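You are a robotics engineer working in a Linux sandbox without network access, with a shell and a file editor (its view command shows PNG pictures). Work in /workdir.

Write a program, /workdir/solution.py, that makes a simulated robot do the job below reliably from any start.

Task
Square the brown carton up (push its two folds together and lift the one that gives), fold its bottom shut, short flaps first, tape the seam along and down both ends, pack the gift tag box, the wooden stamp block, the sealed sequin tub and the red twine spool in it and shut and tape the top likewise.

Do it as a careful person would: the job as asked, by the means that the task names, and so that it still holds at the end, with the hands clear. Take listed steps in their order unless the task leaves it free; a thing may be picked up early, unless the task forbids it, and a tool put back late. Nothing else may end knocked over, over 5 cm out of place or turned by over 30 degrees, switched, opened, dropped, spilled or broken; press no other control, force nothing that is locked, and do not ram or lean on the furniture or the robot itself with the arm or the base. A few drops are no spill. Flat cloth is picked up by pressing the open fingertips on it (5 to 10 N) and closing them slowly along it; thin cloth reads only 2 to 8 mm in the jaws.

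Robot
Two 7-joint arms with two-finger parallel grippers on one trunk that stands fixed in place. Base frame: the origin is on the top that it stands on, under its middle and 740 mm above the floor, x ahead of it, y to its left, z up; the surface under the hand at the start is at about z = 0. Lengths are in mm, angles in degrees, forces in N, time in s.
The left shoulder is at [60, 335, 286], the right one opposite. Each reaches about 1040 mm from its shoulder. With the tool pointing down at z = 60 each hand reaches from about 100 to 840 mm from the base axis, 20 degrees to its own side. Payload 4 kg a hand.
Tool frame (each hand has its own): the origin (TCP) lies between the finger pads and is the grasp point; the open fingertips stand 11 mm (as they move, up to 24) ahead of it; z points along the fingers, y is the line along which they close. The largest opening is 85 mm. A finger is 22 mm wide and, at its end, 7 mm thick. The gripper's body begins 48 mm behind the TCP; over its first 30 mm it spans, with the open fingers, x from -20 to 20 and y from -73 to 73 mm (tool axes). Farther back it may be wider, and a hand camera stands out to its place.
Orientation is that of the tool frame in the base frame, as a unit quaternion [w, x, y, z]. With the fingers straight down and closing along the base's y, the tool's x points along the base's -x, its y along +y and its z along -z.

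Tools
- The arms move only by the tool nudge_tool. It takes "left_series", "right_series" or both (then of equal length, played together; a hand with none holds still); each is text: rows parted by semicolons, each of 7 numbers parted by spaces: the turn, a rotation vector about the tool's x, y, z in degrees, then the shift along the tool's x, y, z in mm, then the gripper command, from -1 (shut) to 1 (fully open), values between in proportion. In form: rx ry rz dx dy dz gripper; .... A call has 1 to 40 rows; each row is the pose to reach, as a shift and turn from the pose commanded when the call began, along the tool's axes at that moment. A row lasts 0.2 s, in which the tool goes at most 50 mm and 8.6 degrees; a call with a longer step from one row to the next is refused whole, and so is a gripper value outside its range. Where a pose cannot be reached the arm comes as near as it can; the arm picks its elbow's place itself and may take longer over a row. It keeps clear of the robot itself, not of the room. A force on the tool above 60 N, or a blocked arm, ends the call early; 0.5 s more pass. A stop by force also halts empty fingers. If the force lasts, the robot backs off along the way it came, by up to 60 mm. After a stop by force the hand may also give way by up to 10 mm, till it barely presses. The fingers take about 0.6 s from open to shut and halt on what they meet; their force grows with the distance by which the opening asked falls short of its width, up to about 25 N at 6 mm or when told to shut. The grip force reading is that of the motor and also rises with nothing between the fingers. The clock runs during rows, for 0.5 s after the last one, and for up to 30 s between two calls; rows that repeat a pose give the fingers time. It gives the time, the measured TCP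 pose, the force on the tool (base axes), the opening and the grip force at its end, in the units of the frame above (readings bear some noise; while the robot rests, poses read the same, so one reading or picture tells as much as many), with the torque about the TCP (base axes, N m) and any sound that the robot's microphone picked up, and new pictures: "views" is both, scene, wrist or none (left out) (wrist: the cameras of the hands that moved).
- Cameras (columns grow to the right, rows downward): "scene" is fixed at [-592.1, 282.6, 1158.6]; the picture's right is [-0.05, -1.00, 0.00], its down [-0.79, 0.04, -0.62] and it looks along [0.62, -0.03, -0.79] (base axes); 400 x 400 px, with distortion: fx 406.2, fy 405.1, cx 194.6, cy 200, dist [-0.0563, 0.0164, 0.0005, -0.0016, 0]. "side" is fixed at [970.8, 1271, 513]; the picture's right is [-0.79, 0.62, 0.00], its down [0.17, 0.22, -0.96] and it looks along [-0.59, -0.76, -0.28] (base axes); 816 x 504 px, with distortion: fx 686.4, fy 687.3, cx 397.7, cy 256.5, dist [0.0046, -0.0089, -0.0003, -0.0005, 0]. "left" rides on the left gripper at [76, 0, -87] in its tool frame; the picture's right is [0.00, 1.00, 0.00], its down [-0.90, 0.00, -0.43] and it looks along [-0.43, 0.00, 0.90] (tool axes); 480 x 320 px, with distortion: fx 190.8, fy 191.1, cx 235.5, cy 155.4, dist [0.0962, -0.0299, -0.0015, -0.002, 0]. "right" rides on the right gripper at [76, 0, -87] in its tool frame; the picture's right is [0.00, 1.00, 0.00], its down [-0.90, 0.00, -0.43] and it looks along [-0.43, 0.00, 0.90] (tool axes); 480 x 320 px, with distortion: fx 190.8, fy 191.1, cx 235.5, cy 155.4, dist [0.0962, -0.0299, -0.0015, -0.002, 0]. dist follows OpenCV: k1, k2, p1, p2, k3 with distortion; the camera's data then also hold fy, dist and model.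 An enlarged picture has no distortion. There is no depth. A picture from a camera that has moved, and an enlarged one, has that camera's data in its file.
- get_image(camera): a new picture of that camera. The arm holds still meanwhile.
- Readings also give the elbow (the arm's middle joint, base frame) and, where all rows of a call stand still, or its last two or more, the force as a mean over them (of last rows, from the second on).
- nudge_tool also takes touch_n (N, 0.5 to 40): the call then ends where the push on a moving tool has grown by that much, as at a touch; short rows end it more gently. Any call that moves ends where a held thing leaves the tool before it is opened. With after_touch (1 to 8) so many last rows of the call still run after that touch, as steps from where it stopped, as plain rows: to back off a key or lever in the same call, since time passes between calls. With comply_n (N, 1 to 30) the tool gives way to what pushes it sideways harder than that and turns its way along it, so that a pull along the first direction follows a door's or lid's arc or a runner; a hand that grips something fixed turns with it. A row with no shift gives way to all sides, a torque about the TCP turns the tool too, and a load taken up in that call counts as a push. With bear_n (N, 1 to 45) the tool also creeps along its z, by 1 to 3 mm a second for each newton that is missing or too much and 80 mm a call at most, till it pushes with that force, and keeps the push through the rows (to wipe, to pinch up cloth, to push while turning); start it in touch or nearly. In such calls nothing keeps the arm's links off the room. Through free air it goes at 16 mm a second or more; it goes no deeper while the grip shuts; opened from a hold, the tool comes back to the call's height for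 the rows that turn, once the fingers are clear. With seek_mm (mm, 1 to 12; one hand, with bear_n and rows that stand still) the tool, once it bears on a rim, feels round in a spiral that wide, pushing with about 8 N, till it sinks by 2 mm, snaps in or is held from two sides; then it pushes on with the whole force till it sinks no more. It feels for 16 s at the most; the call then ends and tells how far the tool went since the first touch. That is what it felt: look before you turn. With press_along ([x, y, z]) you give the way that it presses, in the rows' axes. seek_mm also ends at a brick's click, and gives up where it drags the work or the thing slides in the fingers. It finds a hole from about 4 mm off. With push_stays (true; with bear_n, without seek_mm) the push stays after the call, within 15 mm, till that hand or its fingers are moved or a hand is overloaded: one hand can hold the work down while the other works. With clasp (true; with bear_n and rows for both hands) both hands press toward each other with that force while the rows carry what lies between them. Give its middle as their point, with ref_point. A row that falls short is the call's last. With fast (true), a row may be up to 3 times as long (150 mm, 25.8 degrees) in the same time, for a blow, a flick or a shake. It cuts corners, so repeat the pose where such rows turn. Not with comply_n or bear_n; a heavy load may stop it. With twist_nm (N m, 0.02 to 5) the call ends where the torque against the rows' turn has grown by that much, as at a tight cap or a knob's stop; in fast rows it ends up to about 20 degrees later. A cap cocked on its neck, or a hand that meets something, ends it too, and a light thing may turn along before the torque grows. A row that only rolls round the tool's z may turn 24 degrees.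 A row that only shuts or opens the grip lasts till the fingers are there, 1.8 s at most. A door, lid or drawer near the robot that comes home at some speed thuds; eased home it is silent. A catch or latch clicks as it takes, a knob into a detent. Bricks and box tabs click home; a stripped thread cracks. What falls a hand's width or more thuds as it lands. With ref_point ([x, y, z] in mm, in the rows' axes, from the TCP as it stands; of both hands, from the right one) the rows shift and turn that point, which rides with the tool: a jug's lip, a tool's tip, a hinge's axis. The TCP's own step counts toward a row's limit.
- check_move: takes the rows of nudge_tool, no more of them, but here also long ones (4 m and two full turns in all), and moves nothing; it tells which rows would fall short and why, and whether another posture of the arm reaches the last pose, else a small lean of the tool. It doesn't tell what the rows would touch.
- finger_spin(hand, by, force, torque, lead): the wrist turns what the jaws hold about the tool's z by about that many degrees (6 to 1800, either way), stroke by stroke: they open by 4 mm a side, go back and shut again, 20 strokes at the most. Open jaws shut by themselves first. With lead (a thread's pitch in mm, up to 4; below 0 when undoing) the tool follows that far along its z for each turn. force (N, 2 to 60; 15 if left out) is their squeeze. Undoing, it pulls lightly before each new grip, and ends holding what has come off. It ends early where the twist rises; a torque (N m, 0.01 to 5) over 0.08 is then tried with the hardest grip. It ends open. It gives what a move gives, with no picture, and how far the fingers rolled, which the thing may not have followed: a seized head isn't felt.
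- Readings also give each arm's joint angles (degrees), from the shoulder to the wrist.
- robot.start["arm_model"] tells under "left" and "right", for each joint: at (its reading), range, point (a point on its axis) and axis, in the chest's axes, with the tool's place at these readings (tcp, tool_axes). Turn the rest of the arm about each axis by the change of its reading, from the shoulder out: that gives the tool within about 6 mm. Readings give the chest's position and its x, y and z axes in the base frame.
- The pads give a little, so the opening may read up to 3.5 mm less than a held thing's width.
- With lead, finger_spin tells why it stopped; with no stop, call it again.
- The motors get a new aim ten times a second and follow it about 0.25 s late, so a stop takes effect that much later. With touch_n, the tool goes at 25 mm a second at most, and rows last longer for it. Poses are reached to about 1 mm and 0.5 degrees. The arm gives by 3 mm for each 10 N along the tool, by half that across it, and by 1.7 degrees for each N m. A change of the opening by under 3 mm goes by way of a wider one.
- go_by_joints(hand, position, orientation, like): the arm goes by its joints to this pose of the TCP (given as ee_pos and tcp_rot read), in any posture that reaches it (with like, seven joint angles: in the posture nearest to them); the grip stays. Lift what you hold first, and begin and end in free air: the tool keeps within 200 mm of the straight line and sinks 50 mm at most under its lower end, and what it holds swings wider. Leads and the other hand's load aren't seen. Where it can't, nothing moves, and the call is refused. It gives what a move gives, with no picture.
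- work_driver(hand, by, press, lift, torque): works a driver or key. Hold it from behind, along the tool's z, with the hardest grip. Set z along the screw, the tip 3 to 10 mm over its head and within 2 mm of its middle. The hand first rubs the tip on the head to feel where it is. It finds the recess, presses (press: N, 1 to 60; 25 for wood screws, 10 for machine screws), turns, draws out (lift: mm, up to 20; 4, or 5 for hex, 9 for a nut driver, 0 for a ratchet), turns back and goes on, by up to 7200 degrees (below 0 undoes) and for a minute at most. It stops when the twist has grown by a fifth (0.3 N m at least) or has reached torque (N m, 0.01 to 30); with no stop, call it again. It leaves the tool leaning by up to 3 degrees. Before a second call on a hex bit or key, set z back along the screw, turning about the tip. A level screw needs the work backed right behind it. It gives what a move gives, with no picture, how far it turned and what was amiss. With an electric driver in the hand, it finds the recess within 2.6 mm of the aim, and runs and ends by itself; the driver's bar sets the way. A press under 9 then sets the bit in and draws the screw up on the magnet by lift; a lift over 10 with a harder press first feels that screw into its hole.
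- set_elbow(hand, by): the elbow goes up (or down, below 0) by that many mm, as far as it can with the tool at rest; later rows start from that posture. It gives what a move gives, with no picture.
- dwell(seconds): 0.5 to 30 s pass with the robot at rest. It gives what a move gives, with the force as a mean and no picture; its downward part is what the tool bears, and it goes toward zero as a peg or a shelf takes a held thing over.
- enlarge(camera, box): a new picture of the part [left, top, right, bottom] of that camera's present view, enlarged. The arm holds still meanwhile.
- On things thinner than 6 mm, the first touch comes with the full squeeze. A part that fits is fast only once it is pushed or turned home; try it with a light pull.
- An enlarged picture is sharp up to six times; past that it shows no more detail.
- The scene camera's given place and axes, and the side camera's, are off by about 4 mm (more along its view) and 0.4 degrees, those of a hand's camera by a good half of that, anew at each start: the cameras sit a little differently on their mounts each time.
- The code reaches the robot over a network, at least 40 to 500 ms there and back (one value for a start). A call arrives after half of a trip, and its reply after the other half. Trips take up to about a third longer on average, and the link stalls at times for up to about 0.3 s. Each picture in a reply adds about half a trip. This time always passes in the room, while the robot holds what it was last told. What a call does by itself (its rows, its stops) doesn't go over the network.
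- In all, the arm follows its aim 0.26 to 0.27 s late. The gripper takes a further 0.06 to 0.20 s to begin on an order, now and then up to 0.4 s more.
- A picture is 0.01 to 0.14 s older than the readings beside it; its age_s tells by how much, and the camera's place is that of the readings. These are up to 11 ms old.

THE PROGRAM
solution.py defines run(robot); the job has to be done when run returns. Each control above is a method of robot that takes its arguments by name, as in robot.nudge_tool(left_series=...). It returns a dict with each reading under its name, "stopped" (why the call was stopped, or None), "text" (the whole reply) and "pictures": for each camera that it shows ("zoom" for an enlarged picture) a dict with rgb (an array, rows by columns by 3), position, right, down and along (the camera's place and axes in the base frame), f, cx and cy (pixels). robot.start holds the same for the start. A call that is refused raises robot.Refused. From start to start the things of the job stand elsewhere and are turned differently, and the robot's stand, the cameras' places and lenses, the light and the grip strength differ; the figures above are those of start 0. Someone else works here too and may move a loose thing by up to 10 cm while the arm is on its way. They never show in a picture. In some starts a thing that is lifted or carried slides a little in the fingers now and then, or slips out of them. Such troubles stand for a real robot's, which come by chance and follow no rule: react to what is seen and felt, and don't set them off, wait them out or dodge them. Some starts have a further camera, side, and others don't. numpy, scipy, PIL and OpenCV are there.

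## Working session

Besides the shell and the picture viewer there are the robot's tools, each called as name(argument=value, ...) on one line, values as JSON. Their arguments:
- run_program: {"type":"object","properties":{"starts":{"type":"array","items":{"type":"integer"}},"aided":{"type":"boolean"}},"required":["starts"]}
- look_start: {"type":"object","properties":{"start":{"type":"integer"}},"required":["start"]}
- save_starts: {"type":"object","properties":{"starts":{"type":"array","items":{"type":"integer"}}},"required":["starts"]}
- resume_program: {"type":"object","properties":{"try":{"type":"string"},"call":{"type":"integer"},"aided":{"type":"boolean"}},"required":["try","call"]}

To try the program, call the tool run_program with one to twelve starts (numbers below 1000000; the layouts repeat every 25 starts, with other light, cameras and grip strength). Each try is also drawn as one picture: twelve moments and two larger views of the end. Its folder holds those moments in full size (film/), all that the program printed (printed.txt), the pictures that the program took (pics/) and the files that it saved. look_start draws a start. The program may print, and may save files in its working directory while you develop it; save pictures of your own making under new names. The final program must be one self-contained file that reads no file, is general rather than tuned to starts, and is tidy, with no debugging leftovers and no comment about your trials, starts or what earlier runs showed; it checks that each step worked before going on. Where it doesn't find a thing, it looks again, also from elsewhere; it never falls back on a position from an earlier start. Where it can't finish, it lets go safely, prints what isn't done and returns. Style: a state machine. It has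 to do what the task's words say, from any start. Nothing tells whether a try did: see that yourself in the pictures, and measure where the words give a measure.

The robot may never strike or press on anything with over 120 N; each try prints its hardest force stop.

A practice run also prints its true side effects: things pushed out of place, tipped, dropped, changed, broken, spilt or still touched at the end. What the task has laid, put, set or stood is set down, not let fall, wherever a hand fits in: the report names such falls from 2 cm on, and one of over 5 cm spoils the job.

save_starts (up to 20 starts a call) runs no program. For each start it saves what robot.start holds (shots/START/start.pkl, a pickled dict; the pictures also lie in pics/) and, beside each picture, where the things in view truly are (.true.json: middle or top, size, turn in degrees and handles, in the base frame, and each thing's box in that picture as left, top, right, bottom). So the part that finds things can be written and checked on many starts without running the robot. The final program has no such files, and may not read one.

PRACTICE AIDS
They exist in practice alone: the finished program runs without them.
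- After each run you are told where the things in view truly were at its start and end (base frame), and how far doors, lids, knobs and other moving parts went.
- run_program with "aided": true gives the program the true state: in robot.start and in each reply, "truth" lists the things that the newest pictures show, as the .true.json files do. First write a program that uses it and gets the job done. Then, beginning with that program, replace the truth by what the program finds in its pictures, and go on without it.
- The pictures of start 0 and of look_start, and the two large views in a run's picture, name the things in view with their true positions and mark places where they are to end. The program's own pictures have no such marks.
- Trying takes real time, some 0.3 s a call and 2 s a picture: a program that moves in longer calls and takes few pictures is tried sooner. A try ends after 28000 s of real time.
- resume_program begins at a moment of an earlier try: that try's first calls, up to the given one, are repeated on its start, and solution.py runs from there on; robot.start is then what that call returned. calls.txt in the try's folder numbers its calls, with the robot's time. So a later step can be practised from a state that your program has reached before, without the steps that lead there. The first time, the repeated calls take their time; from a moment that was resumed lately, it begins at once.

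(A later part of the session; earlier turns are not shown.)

View /workdir/dev/m.png

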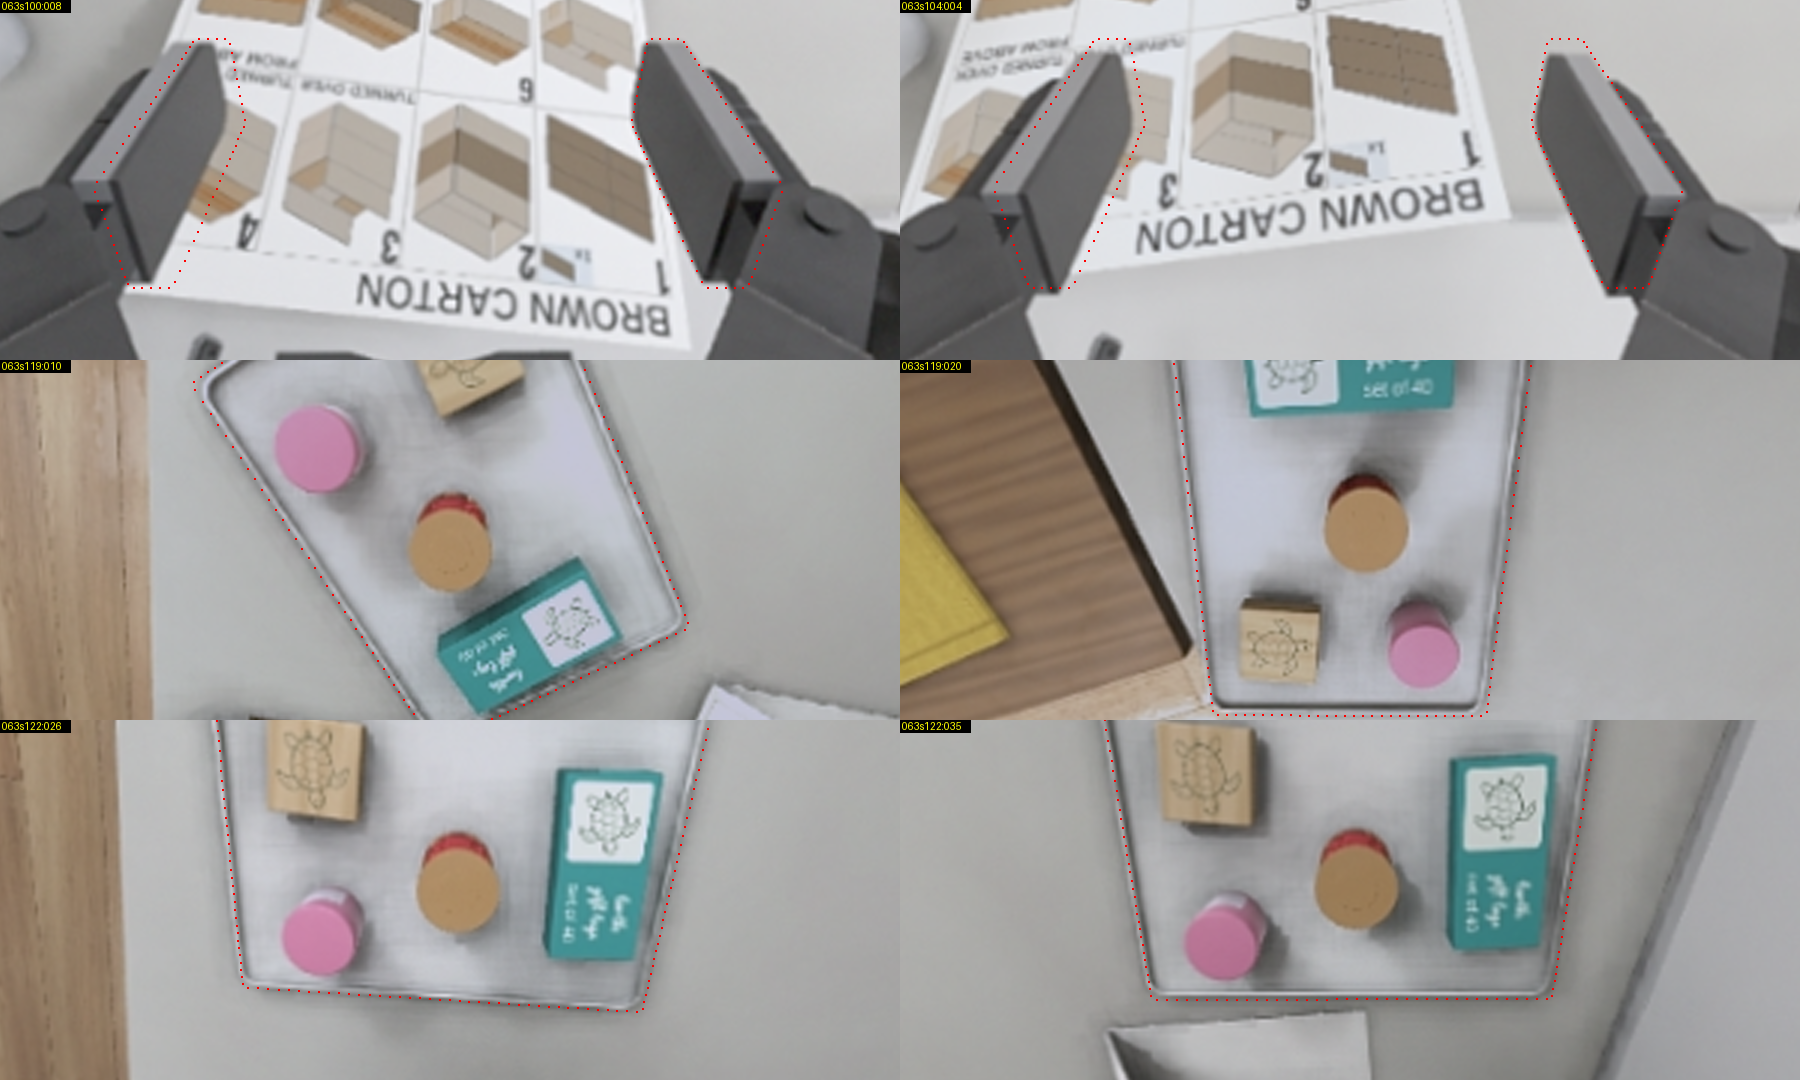

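```bash
cd /workdir; ls; wc -l src/*.py dev/*.py
```

```text
__pycache__
dev
pics
runs
shots
solution.py
src
start0
   180 src/a_geom.py
   188 src/b_arm.py
   211 src/c_rig.py
    78 src/d_things.py
   230 src/e_vision.py
   202 src/f_moves.py
   630 src/g_job.py
    16 dev/build.py
    44 dev/dry.py
    16 dev/e1.py
    24 dev/e2.py
    11 dev/e3.py
     9 dev/ed.py
    18 dev/geo.py
     9 dev/hex.py
     1 dev/hex_start.py
    17 dev/layouts.py
   360 dev/lib.py
   127 dev/lib0.py
   184 dev/lib1.py
    49 dev/lib2.py
    40 dev/mock.py
    14 dev/mont.py
    77 dev/off.py
   114 dev/overlay.py
    22 dev/plan.py
     6 dev/t.py
    10 dev/tab.py
    32 dev/vis.py
    30 dev/x1.py
    25 dev/x2.py
    17 dev/x3.py
    14 dev/x4.py
    22 dev/x5.py
    17 dev/x6.py
  3044 total
```

```bash
cd /workdir; cat src/a_geom.py src/b_arm.py
```

```text
"""Squares a flat carton up, shuts and tapes its bottom, packs four things in it and shuts and tapes its top.

The job is a state machine (class Job). Each state looks first, acts, checks what came of it and names the
next state. Lengths are in mm, angles in degrees, forces in N; places are in the robot's base frame.
"""
import itertools
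import math
import re

import cv2
import numpy as np
from scipy.spatial.transform import Rotation


class Trouble(Exception):
    """A step did not go as it should."""


class Dropped(Trouble):
    """The thing that a hand carried has left it."""


# ---------------------------------------------------------------------------------------------- geometry

UP = np.array([0.0, 0.0, 1.0])
norm = np.linalg.norm


def vec(*values):
    return np.array(values, float)


def unit(v):
    return np.asarray(v, float) / norm(v)


def sin(degrees):
    return math.sin(math.radians(degrees))


def cos(degrees):
    return math.cos(math.radians(degrees))


def wrap(degrees, period=360):
    return (degrees + period / 2) % period - period / 2


def heading(degrees):
    return vec(cos(degrees), sin(degrees), 0)


def bearing(v):
    return math.degrees(math.atan2(v[1], v[0]))


def rot(axis, degrees):
    return Rotation.from_rotvec(unit(axis) * degrees, degrees=True).as_matrix()


def turn_between(a, b):
    """The rotation vector, in a's axes, that takes orientation a to b."""
    return Rotation.from_matrix(a.T @ b).as_rotvec(degrees=True)


def axes(z, x):
    """The orientation with this z axis whose x axis is nearest to x."""
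    z = unit(z)
    x = unit(x - z * (x @ z))
    return np.column_stack([x, np.cross(z, x), z])


def leaning(toward, angle, camera=None):
    """Fingers down, the hand leaning toward a level direction, its camera on that side or on the one given."""
    return axes(-UP * cos(angle) - toward * sin(angle), toward if camera is None else camera)


def step_count(a, b, mm, deg):
    return max(1, math.ceil(max(norm(b[0] - a[0]) / mm, norm(turn_between(a[1], b[1])) / deg)))


def steps(a, b, count):
    """So many even steps from pose a, which is left out, to pose b."""
    turn = turn_between(a[1], b[1])
    return [(a[0] + (b[0] - a[0]) * t, a[1] @ Rotation.from_rotvec(turn * t, degrees=True).as_matrix())
            for t in np.arange(1, count + 1) / count]


def track(poses):
    """The poses with steps between them."""
    return [poses[0]] + [step for a, b in zip(poses, poses[1:]) for step in steps(a, b, step_count(a, b, 45, 15))]


def sweep(first, last, step=6):
    return np.linspace(first, last, int(abs(last - first) / step) + 2)


def shifted(pose, by):
    return (pose[0] + by, *pose[1:])


class Spot:
    """A place on the bench with a heading; x points along the heading and y to its left."""

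    def __init__(self, centre, yaw):
        self.centre = vec(centre[0], centre[1], 0)
        self.yaw = float(yaw)
        self.x, self.y = heading(yaw), heading(yaw + 90)
        self.axes = np.column_stack([self.x, self.y, UP])

    def at(self, x=0.0, y=0.0, z=0.0):
        return self.centre + self.x * x + self.y * y + UP * z

    def place(self, points):
        return self.centre + np.asarray(points, float) @ self.axes.T

    def local(self, points):
        return (points - self.centre) @ self.axes

    def moved(self, x=0.0, y=0.0, turn=0.0):
        return Spot(self.at(x, y), self.yaw + turn)

    def near(self, other, mm, deg=360):
        return norm(self.centre - other.centre) <= mm and abs(wrap(self.yaw - other.yaw)) <= deg

    def toward(self, other, share):
        return Spot(self.centre + (other.centre - self.centre) * share, self.yaw + wrap(other.yaw - self.yaw) * share)

    def outline(self, xs, ys):
        return self.place([[xs[0], ys[0], 0], [xs[1], ys[0], 0], [xs[1], ys[1], 0], [xs[0], ys[1], 0]])[:, :2]

    def block(self, xs, ys, zs, name):
        middle = self.at(np.mean(xs), np.mean(ys), np.mean(zs))
        return Block(middle, vec(np.ptp(xs), np.ptp(ys), np.ptp(zs)) / 2, self.axes, name)


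class Block:
    def __init__(self, centre, half, orientation, name):
        self.centre, self.half, self.orientation, self.name = centre, half, orientation, name

    def distance(self, points):
        beyond = np.abs((points - self.centre) @ self.orientation) - self.half
        return norm(np.maximum(beyond, 0), axis=-1) + np.minimum(beyond.max(-1), 0)


class Rod:
    def __init__(self, a, b, radius, name):
        self.a, self.span, self.radius, self.name = vec(*a), vec(*b) - a, radius, name

    def distance(self, points):
        offset = points - self.a
        along = np.clip(offset @ self.span / (self.span @ self.span), 0, 1)
        return norm(offset - along[..., None] * self.span, axis=-1) - self.radius


class Balls:
    def __init__(self, centres, radii, name):
        self.centres, self.radii, self.name = centres, radii, name

    def distance(self, points):
        square = (points ** 2).sum(-1)[..., None] - 2 * points @ self.centres.T + (self.centres ** 2).sum(-1)
        return (np.sqrt(np.maximum(square, 0)) - self.radii).min(-1)


def disc(centre, radius):
    return np.array([centre[:2] + heading(angle)[:2] * radius for angle in range(0, 360, 30)])


def hull(points):
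    return cv2.convexHull(np.asarray(points, np.float32))[:, 0].astype(float)


def apart(a, b):
    """The gap between two convex outlines; below 0 where they overlap."""
    edges = np.r_[a - np.roll(a, 1, 0), b - np.roll(b, 1, 0)]
    normals = edges[:, ::-1] * [1, -1] / norm(edges, axis=1, keepdims=True)
    a, b = a @ normals.T, b @ normals.T
    return np.maximum(a.min(0) - b.max(0), b.min(0) - a.max(0)).max()


# ---------------------------------------------------------------------------------------------- the robot's shape

# Balls that wrap an arm: from joint, to joint, share of the way, axis of the offset, offset, radius.
ARM_BALLS = [(1, 3, 0, 1, 32, 52), (1, 3, 0, 1, -32, 52), (1, 3, .2, 1, 22, 46), (1, 3, .2, 1, -22, 46),
             (1, 3, .38, 1, 0, 50), (1, 3, .52, 1, 0, 46), (1, 3, .66, 1, 0, 50), (1, 3, .82, 3, 20, 44),
             (1, 3, .82, 3, -20, 44), (1, 3, 1, 3, 30, 50), (1, 3, 1, 3, -30, 50), (3, 5, .25, 3, 18, 42),
             (3, 5, .25, 3, -18, 42), (3, 5, .45, 3, 0, 42), (3, 5, .62, 3, 0, 40), (3, 5, .8, 5, 0, 50),
             (3, 5, 1, 5, 27, 42), (3, 5, 1, 5, -27, 42), (5, 6, .35, 5, 0, 52), (5, 6, .7, 5, 0, 40)]
ARM_MIX = np.array([np.eye(7)[a] * (1 - t) + np.eye(7)[b] * t for a, b, t, _, _, _ in ARM_BALLS])
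ARM_SIDE = np.array([np.eye(7)[axis] * offset for _, _, _, axis, offset, _ in ARM_BALLS])
ARM_RADII = vec(*[ball[5] for ball in ARM_BALLS])
# Balls that wrap a hand without its fingers: x, y, z in the tool frame, radius.
HAND_BALLS = vec([0, 0, -140, 42], [0, 0, -100, 40], [0, 0, -70, 24], [76, 0, -92, 24], [45, 0, -110, 18],
                 [-42, 0, -100, 22], [58, 30, -160, 22], [58, -30, -160, 22])
HAND_CAMERA = vec(76, 0, -87)
OPEN, SHUT = 85.0, 0.0
GIVE = vec(.65, .65, .3)                # how far a hand that points down gives, in mm for each N
TRUNK = [Rod([-12, 0, 110], [-159, 0, 729], 24, 'mast'), Rod([-159, 0, 760], [-120, 0, 870], 75, 'head'),
         Block(vec(-15, 0, 105), vec(92, 28, 20), np.eye(3), 'bracket'), Rod([0, 0, 0], [0, 0, 50], 48, 'foot')]


def tip_reach(opening):
    """How far the fingertips stand ahead of the TCP."""
    return 24 - 13 * (opening / OPEN) ** 2


def hand_balls(opening):
    half, tip = opening / 2, tip_reach(opening)
    finger = [(half + 4, tip - 9, 9), (half + 6, tip - 28, 12), (half * .7 + 20, tip - 55, 20), (half * .4 + 28, -80, 22)]
    return np.r_[HAND_BALLS, [[0, side * y, z, radius] for side in (1, -1) for y, z, radius in finger]]


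def hand_room(pose, opening, solids):
    """The gap between the hand at that pose and the nearest of the solids."""
    balls = hand_balls(opening)
    centres = pose[0] + balls[:, :3] @ pose[1].T
    return min(((solid.distance(centres) - balls[:, 3]).min() for solid in solids), default=math.inf)


def fingertips_at(point, orientation, opening=SHUT, normal=None):
    """The pose with the middle of the fingertips at point, or with their edge on the plane through it."""
    position = point - orientation[:, 2] * tip_reach(opening)
    if normal is not None:
        across = np.abs(normal @ orientation)
        position = position + normal * (across[0] * 11 + across[1] * (opening / 2 + 7))
    return position, orientation, opening


class Chain:
    """The kinematics of one arm. Its methods take a batch of postures."""

    def __init__(self, start, name):
        model, chest = start['arm_model'][name], vec(*start['chest position'])
        self.zero, self.limits = vec(*model['at']), vec(*model['range'])
        self.points, self.tcp = vec(*model['point']) + chest, vec(*model['tcp']) + chest
        self.axes = np.array([unit(axis) for axis in model['axis']])
        self.tool = Rotation.from_matrix(vec(*model['tool_axes']).T).as_matrix()
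        self.cross = np.array([np.cross(np.eye(3), axis) for axis in self.axes])
        self.base = self.points[0] * [1, 1, 0]
        self.pedestal = Rod(self.base, self.base + UP * 230, 52, 'pedestal')

    def forward(self, q):
        """The tool's position and orientation, and the joints' points and axes."""
        angle = np.radians(np.atleast_2d(q) - self.zero)[..., None, None]
        turns = np.eye(3) + np.sin(angle) * self.cross + (1 - np.cos(angle)) * (self.cross @ self.cross)
        count = len(turns)
        turn, shift = np.broadcast_to(np.eye(3), (count, 3, 3)), np.zeros((count, 3))
        points, joint_axes = np.empty((count, 7, 3)), np.empty((count, 7, 3))
        for i in range(7):
            points[:, i], joint_axes[:, i] = turn @ self.points[i] + shift, turn @ self.axes[i]
            turn = turn @ turns[:, i]
            shift = points[:, i] - turn @ self.points[i]
        return turn @ self.tcp + shift, turn @ self.tool, points, joint_axes

    def follow(self, pose, q, rounds):
        """The postures that reach the pose with the least change, as rows do, and whether each got there."""
        q = np.atleast_2d(q).copy()
        for _ in range(rounds):
            position, orientation, points, joint_axes = self.forward(q)
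            turn = Rotation.from_matrix(pose[1] @ orientation.transpose(0, 2, 1)).as_rotvec()
            error = np.c_[(pose[0] - position) / 300, turn]
            there = np.abs(error).max(1) < 3e-3
            if there.all():
                break
            rates = np.concatenate([np.cross(joint_axes, position[:, None] - points) / 300, joint_axes], 2)
            weights = np.linalg.solve(rates.transpose(0, 2, 1) @ rates + 1e-3 * np.eye(6), error[..., None])
            change = np.degrees(rates @ weights)[..., 0]
            q += change * 30 / np.maximum(np.abs(change).max(1, keepdims=True), 30)
        return q, there

    def slack(self, q):
        """How far the joints are from their limits. The elbow's angle, which no posture changes, counts fourfold."""
        return (np.minimum(q - self.limits[:, 0], self.limits[:, 1] - q) * [1, 1, 1, 4, 1, 1, 1]).min(-1)

    def postures(self, pose):
        """A spread of postures that reach the pose."""
        def mirrored(q, i):
            other = q.copy()
            other[:, i:i + 3] = q[:, i:i + 3] * [1, -1, 1] + [180, 0, 180]
            return other

        seeds = np.random.default_rng(0).uniform(*self.limits.T, (48, 7)) * .8
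        q, there = self.follow(pose, seeds, 22)
        q = q[there]
        q = np.where(q[:, 3:4] < 0, mirrored(q, 2), q)
        q = np.r_[q, mirrored(q, 0)]
        q = wrap(np.r_[q, mirrored(q, 4)])
        q = q[self.slack(q) > 2]
        return self.follow(pose, q, 4)[0] if len(q) else q

    def balls(self, q, tool):
        position, orientation, points, joint_axes = self.forward(q)
        hand = tool[:, :3] @ orientation.transpose(0, 2, 1) + position[:, None]
        return np.concatenate([ARM_MIX @ points + ARM_SIDE @ joint_axes, hand], 1), np.r_[ARM_RADII, tool[:, 3]]

    def swept(self, q, poses, tool):
        """The room that the arm takes up while it follows the poses from that posture."""
        postures = [q := self.follow(pose, q, 6)[0][0] for pose in track(poses)]
        centres, radii = self.balls(np.array(postures), tool)
        return Balls(centres.reshape(-1, 3), np.tile(radii, len(postures)), 'later')

    def gaps(self, q, tool, obstacles):
        """For each obstacle, and last for the arm itself, the gap to each ball in each posture."""
        centres, radii = self.balls(q, tool)
        gaps = [obstacle.distance(centres) - radii + 1e3 * (np.arange(len(radii)) < 2) for obstacle in obstacles]
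        own = np.full(centres.shape[:2], 1e3)
        own[:, 15:] = self.pedestal.distance(centres[:, 15:]) - radii[15:]
        to_upper_arm = (norm(centres[:, 18:, None] - centres[:, None, :7], axis=-1) - radii[:7]).min(-1)
        own[:, 18:] = np.minimum(own[:, 18:], to_upper_arm - radii[18:])
        return np.array(gaps + [own])

    def clearance(self, q, tool, obstacles):
        return self.gaps(q, tool, obstacles).min((0, 2))


def joint_path(first, last, free, limits, attempts, rng):
    """Postures joined by free straight moves that lead from first to last, or None."""
    def free_share(a, b):
        count = int(np.abs(b - a).max() / 3) + 1
        shares = np.arange(1, count + 1) / count
        good = free(a + (b - a) * shares[:, None])
        return 1.0 if good.all() else max(0.0, shares[good.argmin()] - 2 / count)

    def grow(tree, toward, most):
        nearest = int(norm(np.array([node for node, _ in tree]) - toward, axis=1).argmin())
        node = tree[nearest][0]
        toward = node + (toward - node) * min(1, most / max(norm(toward - node), 1e-9))
        share = free_share(node, toward)
        if share > 0:
            tree.append((node + (toward - node) * share, nearest))
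        return share

    def back_to_root(tree):
        index, nodes = len(tree) - 1, []
        while index >= 0:
            node, index = tree[index]
            nodes.append(node)
        return nodes

    def shortened(path):
        for _ in range(60):
            i, j = sorted(rng.choice(len(path) - 1, 2, replace=False))
            a, b = (path[k] + (path[k + 1] - path[k]) * rng.uniform() for k in (i, j))
            if rng.uniform() < .5:
                if free_share(a, b) == 1:
                    path = path[:i + 1] + [a, b] + path[j + 1:]
            else:
                middle = path[j] / 2 + (path[j - 1] + path[j + 1]) / 4
                if free_share(path[j - 1], middle) == 1 and free_share(middle, path[j + 1]) == 1:
                    path[j] = middle
        kept = [0]
        while kept[-1] < len(path) - 1:
            i = kept[-1]
            kept.append(next(j for j in range(len(path) - 1, i, -1) if j == i + 1 or free_share(path[i], path[j]) == 1))
        return [path[i] for i in kept]

    if free_share(first, last) == 1:
        return [first, last]
    trees = [(first, -1)], [(last, -1)]
    for attempt in range(attempts):
        near_line = np.clip(first + (last - first) * rng.uniform() + rng.normal(0, 30, 7), *limits.T)
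        sample = rng.uniform(*limits.T) if attempt % 8 < 2 else near_line
        one, other = trees[attempt % 2], trees[1 - attempt % 2]
        if grow(one, sample, 60) > 0 and grow(other, one[-1][0], 1e3) == 1:
            return shortened(back_to_root(trees[0])[::-1] + back_to_root(trees[1])[1:])
    return None
```

```bash
cd /workdir; cat src/c_rig.py src/d_things.py
```

```text
# ---------------------------------------------------------------------------------------------- moving the arms

class Hand:
    """One arm and its gripper: what was last read, what was last asked for and what it carries."""

    def __init__(self, name, start):
        self.name, self.chain = name, Chain(start, name)
        self.load, self.weight = None, 0.0
        self.read(start)
        self.pose, self.opening = self.measured, min(self.width, OPEN)

    def read(self, reply):
        w, x, y, z = reply[self.name + '_tcp_rot']
        self.measured = vec(*reply[self.name + '_ee_pos']), Rotation.from_quat([x, y, z, w]).as_matrix()
        self.force = vec(*reply[self.name + '_contact_force']) + UP * self.weight
        self.width = reply[self.name + '_width']
        self.q = vec(*reply[self.name + '_joint angles'])

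    def shape(self, opening=None):
        balls = hand_balls(self.width if opening is None else opening)
        return balls if self.load is None else np.r_[balls, self.load]

    def usual(self, q):
        """Which postures lie on the one side of the wrist or shoulder that this arm works on."""
        return q[:, 5] > -5 if self.name == 'left' else (q[:, 1] < 0) & (q[:, 2] < 0)


class Rig:
    """Both arms, moved by absolute poses. A pose is (position, orientation) or (position, orientation, opening)."""

    def __init__(self, robot):
        self.robot = robot
        self.left, self.right = Hand('left', robot.start), Hand('right', robot.start)
        self.scenery = {}
        self.heard = []
        self.rng = np.random.default_rng(0)

    def call(self, control, **arguments):
        try:
            reply = getattr(self.robot, control)(**arguments)
        except self.robot.Refused as refusal:
            raise Trouble(f'{control} was refused: {refusal}') from None
        if 'left_ee_pos' in reply:
            self.left.read(reply)
            self.right.read(reply)
        for sounds in re.findall(r'heard: (.*)', reply['text']):
            self.heard += re.findall(r'[a-z]+', sounds)
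        return reply

    def wait(self, seconds):
        self.call('dwell', seconds=seconds)

    def picture(self, camera, box=None):
        if box is None:
            return self.call('get_image', camera=camera)['pictures'][camera]
        return self.call('enlarge', camera=camera, box=[int(side) for side in box])['pictures']['zoom']

    def move(self, paths, mm=45, deg=8, **options):
        """Takes each hand through its poses, in step and along straight lines. Tells whether a touch ended it."""
        while True:
            rows = self.rows(paths, mm, deg)
            total = len(next(iter(rows.values())))
            done, touched = self.play({hand: series[:40] for hand, series in rows.items()}, options)
            if touched or done == total:
                return touched
            paths = {hand: series[done:] for hand, series in rows.items()}

    def go(self, hand, *poses, **options):
        return self.move({hand: poses}, **options)

    def grip(self, hand, opening):
        self.go(hand, (*hand.pose, opening), (*hand.pose, opening))

    def elbow_to(self, hand, height):
        self.call('set_elbow', hand=hand.name, by=float(height - hand.chain.forward(hand.q)[2][0, 3, 2]))

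    @staticmethod
    def rows(paths, mm, deg):
        rows = {hand: [(*hand.pose, hand.opening)] for hand in paths}
        for poses in zip(*paths.values()):
            count = max(step_count(rows[hand][-1], pose, mm + 1e-6, deg + 1e-6) for hand, pose in zip(paths, poses))
            for series, pose in zip(rows.values(), poses):
                opening = pose[2] if len(pose) > 2 else series[-1][2]
                series += [(*step, opening) for step in steps(series[-1], pose, count)]
        return {hand: series[1:] for hand, series in rows.items()}

    def play(self, rows, options):
        """One call of the arms. Gives the number of rows that are done and whether a touch ended it."""
        def text(hand, row):
            position, orientation = hand.pose
            numbers = *turn_between(orientation, row[1]), *(row[0] - position) @ orientation, row[2] / OPEN * 2 - 1
            return ' '.join(f'{number:.3f}' for number in numbers)

        series = {hand.name + '_series': ';'.join(text(hand, row) for row in rows[hand]) for hand in rows}
        reply = self.call('nudge_tool', **series, **options)
        stop, done = reply['stopped'] or '', len(next(iter(rows.values())))
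        stop_row = re.search(r'stopped in row (\d+)', stop)
        if stop_row:
            done = min(done, int(stop_row[1]))
        short = any(float(mm) > 6 or float(deg) > 4
                    for mm, deg in re.findall(r'short by ([\d.]+) mm and ([\d.]+) deg', reply['text']))
        for hand in rows:
            *pose, hand.opening = rows[hand][done - 1]
            hand.pose = hand.measured if stop or short or norm(hand.force) < 2 else tuple(pose)
            if 'bear_n' in options and not stop:
                hand.pose = shifted(hand.measured, -GIVE * hand.force)
        if stop:
            self.left.pose, self.right.pose = self.left.measured, self.right.measured
        if 'held thing left' in stop:
            if any(hand.load is not None and hand.name + ' hand' in stop for hand in rows):
                raise Dropped('it slipped out of the fingers')
        elif stop and 'as much as was asked' not in stop:
            raise Trouble(stop.split(';')[0])
        if short:
            raise Trouble('a pose is out of reach')
        return done, 'as much as was asked' in stop

    def other(self, hand):
        return self.right if hand is self.left else self.left

    def obstacles(self, hand, ignoring=()):
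        other = self.other(hand)
        centres, radii = other.chain.balls(other.q, other.shape())
        solids = [*TRUNK, other.chain.pedestal, Balls(centres[0], radii, 'other arm'), *sum(self.scenery.values(), [])]
        return [solid for solid in solids if solid.name not in ignoring]

    def rate(self, hand, poses, ignoring=(), shape=None, like=None, later=()):
        """Postures at the first pose, best first, each with the room that it keeps while it follows the rest."""
        chain, obstacles = hand.chain, [*self.obstacles(hand, ('bench', *ignoring)), *later]
        if shape is None:
            shape = hand.shape(max((pose[2] for pose in poses if len(pose) > 2), default=None))
        q, there = chain.follow(poses[0], hand.q if like is None else like, 20)
        spread = chain.postures(poses[0]) if like is None else q[:0]
        first = q = np.r_[spread[hand.usual(spread)], q[there]]
        room = np.full(len(q), 50.0)
        for pose in track(poses):
            if not len(q):
                break
            q, there = chain.follow(pose, q, 5)
            room = np.minimum.reduce([room, chain.clearance(q, shape, obstacles), chain.slack(q) * 2.5])
            alive = there & (room > -30)
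            q, first, room = q[alive], first[alive], room[alive]
        order = np.argsort(.08 * norm(first - hand.q, axis=1) - room)
        return [(first[i], room[i]) for i in order]

    def best(self, hand, choices, enough=20, least=-15, **options):
        """The number of the first list of poses that leaves enough room, else of the one that leaves most."""
        most, found = least, None
        for number, poses in enumerate(choices):
            room = max((room for _, room in self.rate(hand, poses, **options)), default=-math.inf)
            if room >= enough:
                return number
            if room > most:
                most, found = room, number
        return found

    def choose(self, hand, choices, **options):
        number = self.best(hand, choices, **options)
        if number is None:
            raise Trouble(f'the {hand.name} hand cannot get there')
        return choices[number]

    def travel(self, hand, poses, **options):
        """Takes the hand round all obstacles to the first pose, in a posture that suits the poses after it."""
        chain, obstacles, goals = hand.chain, self.obstacles(hand), []
        opening = poses[0][2] if len(poses[0]) > 2 else hand.opening
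        shape = np.r_[hand.shape(), hand_balls(opening)[len(HAND_BALLS):]]
        rated = self.rate(hand, poses, **options)
        least = np.clip(max((room for _, room in rated), default=0) - 10, -12, 20)
        for goal, room in rated:
            if room >= least and all(np.abs(goal - other).max() > 25 for other in goals):
                goals.append(goal)
        for (most, attempts), goal in itertools.product(((22, 400), (14, 1000), (10, 4000)), goals[:4]):
            margin = min(most, chain.clearance(np.array([hand.q, goal]), shape, obstacles).min() - 1)

            def free(q):
                return (chain.clearance(q, shape, obstacles) > margin) & (chain.forward(q)[0][:, 2] < 680)

            path = joint_path(hand.q, goal, free, chain.limits * .97, attempts, self.rng)
            if path:
                return self.trace(hand, path, (*poses[0][:2], opening),
                                  lambda q: chain.clearance(q, shape, obstacles)[0] > margin - 6)
        raise Trouble(f'no free way for the {hand.name} arm')

    def trace(self, hand, path, goal, safe):
        """Follows a path of postures by rows, and sets the elbow right wherever the rows would let it stray."""
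        chain = hand.chain
        postures = np.concatenate([np.linspace(a, b, int(np.abs(b - a).max()) + 2)[1:] for a, b in zip(path, path[1:])])
        poses = [(*pose, goal[2]) for pose in zip(*chain.forward(postures)[:2])][:-1] + [goal]
        marks, last = [], hand.pose
        for i, pose in enumerate(poses):
            if i + 1 == len(poses) or step_count(last, poses[i + 1], 46, 8) > 1 or i - ([0] + marks)[-1] > 12:
                marks.append(i)
                last = pose
        while marks:
            q, count = hand.q, 0
            for i in marks:
                q, there = chain.follow(poses[i], q, 6)
                stray = np.abs(q - postures[i]).max()
                if count and (not there[0] or stray > 30 or stray > 5 and (chain.slack(q)[0] < 4 or not safe(q))):
                    break
                count += 1
            self.go(hand, *[poses[i] for i in marks[:count]], mm=49, deg=8.5)
            i, marks = marks[count - 1], marks[count:]
            if np.abs(hand.q - postures[i]).max() > 6:
                x, y, z, w = Rotation.from_matrix(poses[i][1]).as_quat().tolist()
                self.call('go_by_joints', hand=hand.name, position=poses[i][0].tolist(), orientation=[w, x, y, z],
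                          like=postures[i].tolist())
                hand.pose = hand.measured


# ---------------------------------------------------------------------------------------------- the things
# Bench, leaflet and carton share one convention: x runs along the bench toward the left arm, y toward its front.

BENCH = (-1280, 0), (-775, 0)           # from the left end of its front edge
LEAFLET, LEAFLET_SLOPE = ((-210, 210), (-96, 96)), 60
TRAY = (-100, 100), (-140, 140)
TRAY_RIM, TRAY_FLOOR = 10, 4
FLAT = (-260, 110), (-125.5, 125.5)     # from the middle of the wall that stays on the bench
LONG_WALL, SHORT_WALL, FLAP = 220, 150, 75
HALF_LENGTH, HALF_WIDTH = 112, 77       # from the carton's middle to the hinges of its flaps
SHORT_HINGE, LONG_HINGE, LID = 48, 52, 52   # heights over the middle of the walls
OPEN_END = 127
# For each way that the carton stands: the height of its walls' middle, and how far it reaches in y and z.
STANCES = {'tube': (78, (-OPEN_END, OPEN_END), 158), 'bottom up': (OPEN_END, (-79, 79), 2 * OPEN_END),
           'on its side': (78, (-LID, OPEN_END), 158), 'upright': (LID, (-79, 79), LID + OPEN_END)}
STANDING = (-HALF_LENGTH - 3, HALF_LENGTH + 3), (-HALF_WIDTH - 2, HALF_WIDTH + 2)
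FLOOR = 8

# The tape gun's frame: the origin is on the handle, x points to the nose and z up as it lies.
GUN, GUN_HEIGHT = ((-55, 252), (-47, 82)), 29
GUN_BALLS = vec([-40, 0, 0, 20], [-10, 0, 0, 20], [190, -10, 0, 35], [235, -28, 0, 32],
                *[[133 + 26 * cos(angle), 27 + 26 * sin(angle), 0, 33] for angle in range(0, 360, 72)])
ROLLER, ROLLER_RADIUS = vec(238, -33, 0), 11
HANDLE = 21
GUN_GRIP = vec(30, 0, 2), leaning(vec(-1, 0, 0), 50, camera=vec(1, 0, 0))
GUN_IN_HAND = np.c_[(GUN_BALLS[:, :3] - GUN_GRIP[0]) @ GUN_GRIP[1], GUN_BALLS[:, 3]]
GUN_WEIGHT = 4.3


class Item:
    """A thing to pack, and where it goes: its place along the carton, what it stands on, how the hand leans."""

    def __init__(self, name, size, colour, round_, place, support, lean, hold):
        self.name, self.size, self.colour, self.round = name, size, colour, round_
        self.place, self.support, self.lean, self.hold = place, support, lean, hold

    def in_hand(self):
        """Balls that wrap it, in the frame of the hand that holds it."""
        length, width, height = self.size
        centres = [[x, 0, height / 2 - self.hold] for x in ((width - length) / 2, (length - width) / 2)]
        return np.c_[centres @ leaning(vec(1, 0, 0), abs(self.lean)), [36, 36]]


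ITEMS = [Item('gift tag box', (110, 54, 32), 'teal', False, 50, 0, -15, 26),
         Item('wooden stamp block', (52, 52, 24), 'wood', False, 58, 32, -15, 25),
         Item('sealed sequin tub', (44, 44, 50), 'pink', True, -82, 0, 21, 38),
         Item('red twine spool', (45, 45, 60), 'red', True, -32, 0, 10, 44)]


def room_solids(bench):
    (end, _), (back, _) = BENCH
    return [bench.block((end, 1000), (back, 0), (-200, 0), 'bench'),
            bench.block((end - 500, 1000), (back - 500, back), (-800, 2000), 'wall'),
            bench.block((end - 500, end + 5), (back, 2000), (-800, 2000), 'wall'),
            bench.block((end, 50), (back, back + 250), (730, 1100), 'shelf')]


def leaflet_solids(leaflet):
    foot, top = leaflet.at(y=96), leaflet.at(y=96 - 306 * cos(LEAFLET_SLOPE), z=306 * sin(LEAFLET_SLOPE))
    board = Block((foot + top) / 2, vec(210, 4, norm(top - foot) / 2), axes(top - foot, leaflet.x), 'leaflet')
    return [board, leaflet.block((-135, 135), (-96, 26), (0, 120), 'leaflet'),
            leaflet.block(*LEAFLET, (0, 3), 'leaflet')]


def carton_solids(carton, stance):
    _, ys, top = STANCES[stance]
    return [carton.block((-HALF_LENGTH - 3, HALF_LENGTH + 3), ys, (0, top), 'carton')]


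def item_solids(item, spot):
    length, width, height = item.size
    return [spot.block((-length / 2, length / 2), (-width / 2, width / 2), (0, TRAY_FLOOR + height), item.name)]


def gun_solids(gun):
    return [Balls(gun.place(GUN_BALLS[:, :3]) + UP * GUN_HEIGHT, GUN_BALLS[:, 3], 'gun')]
```

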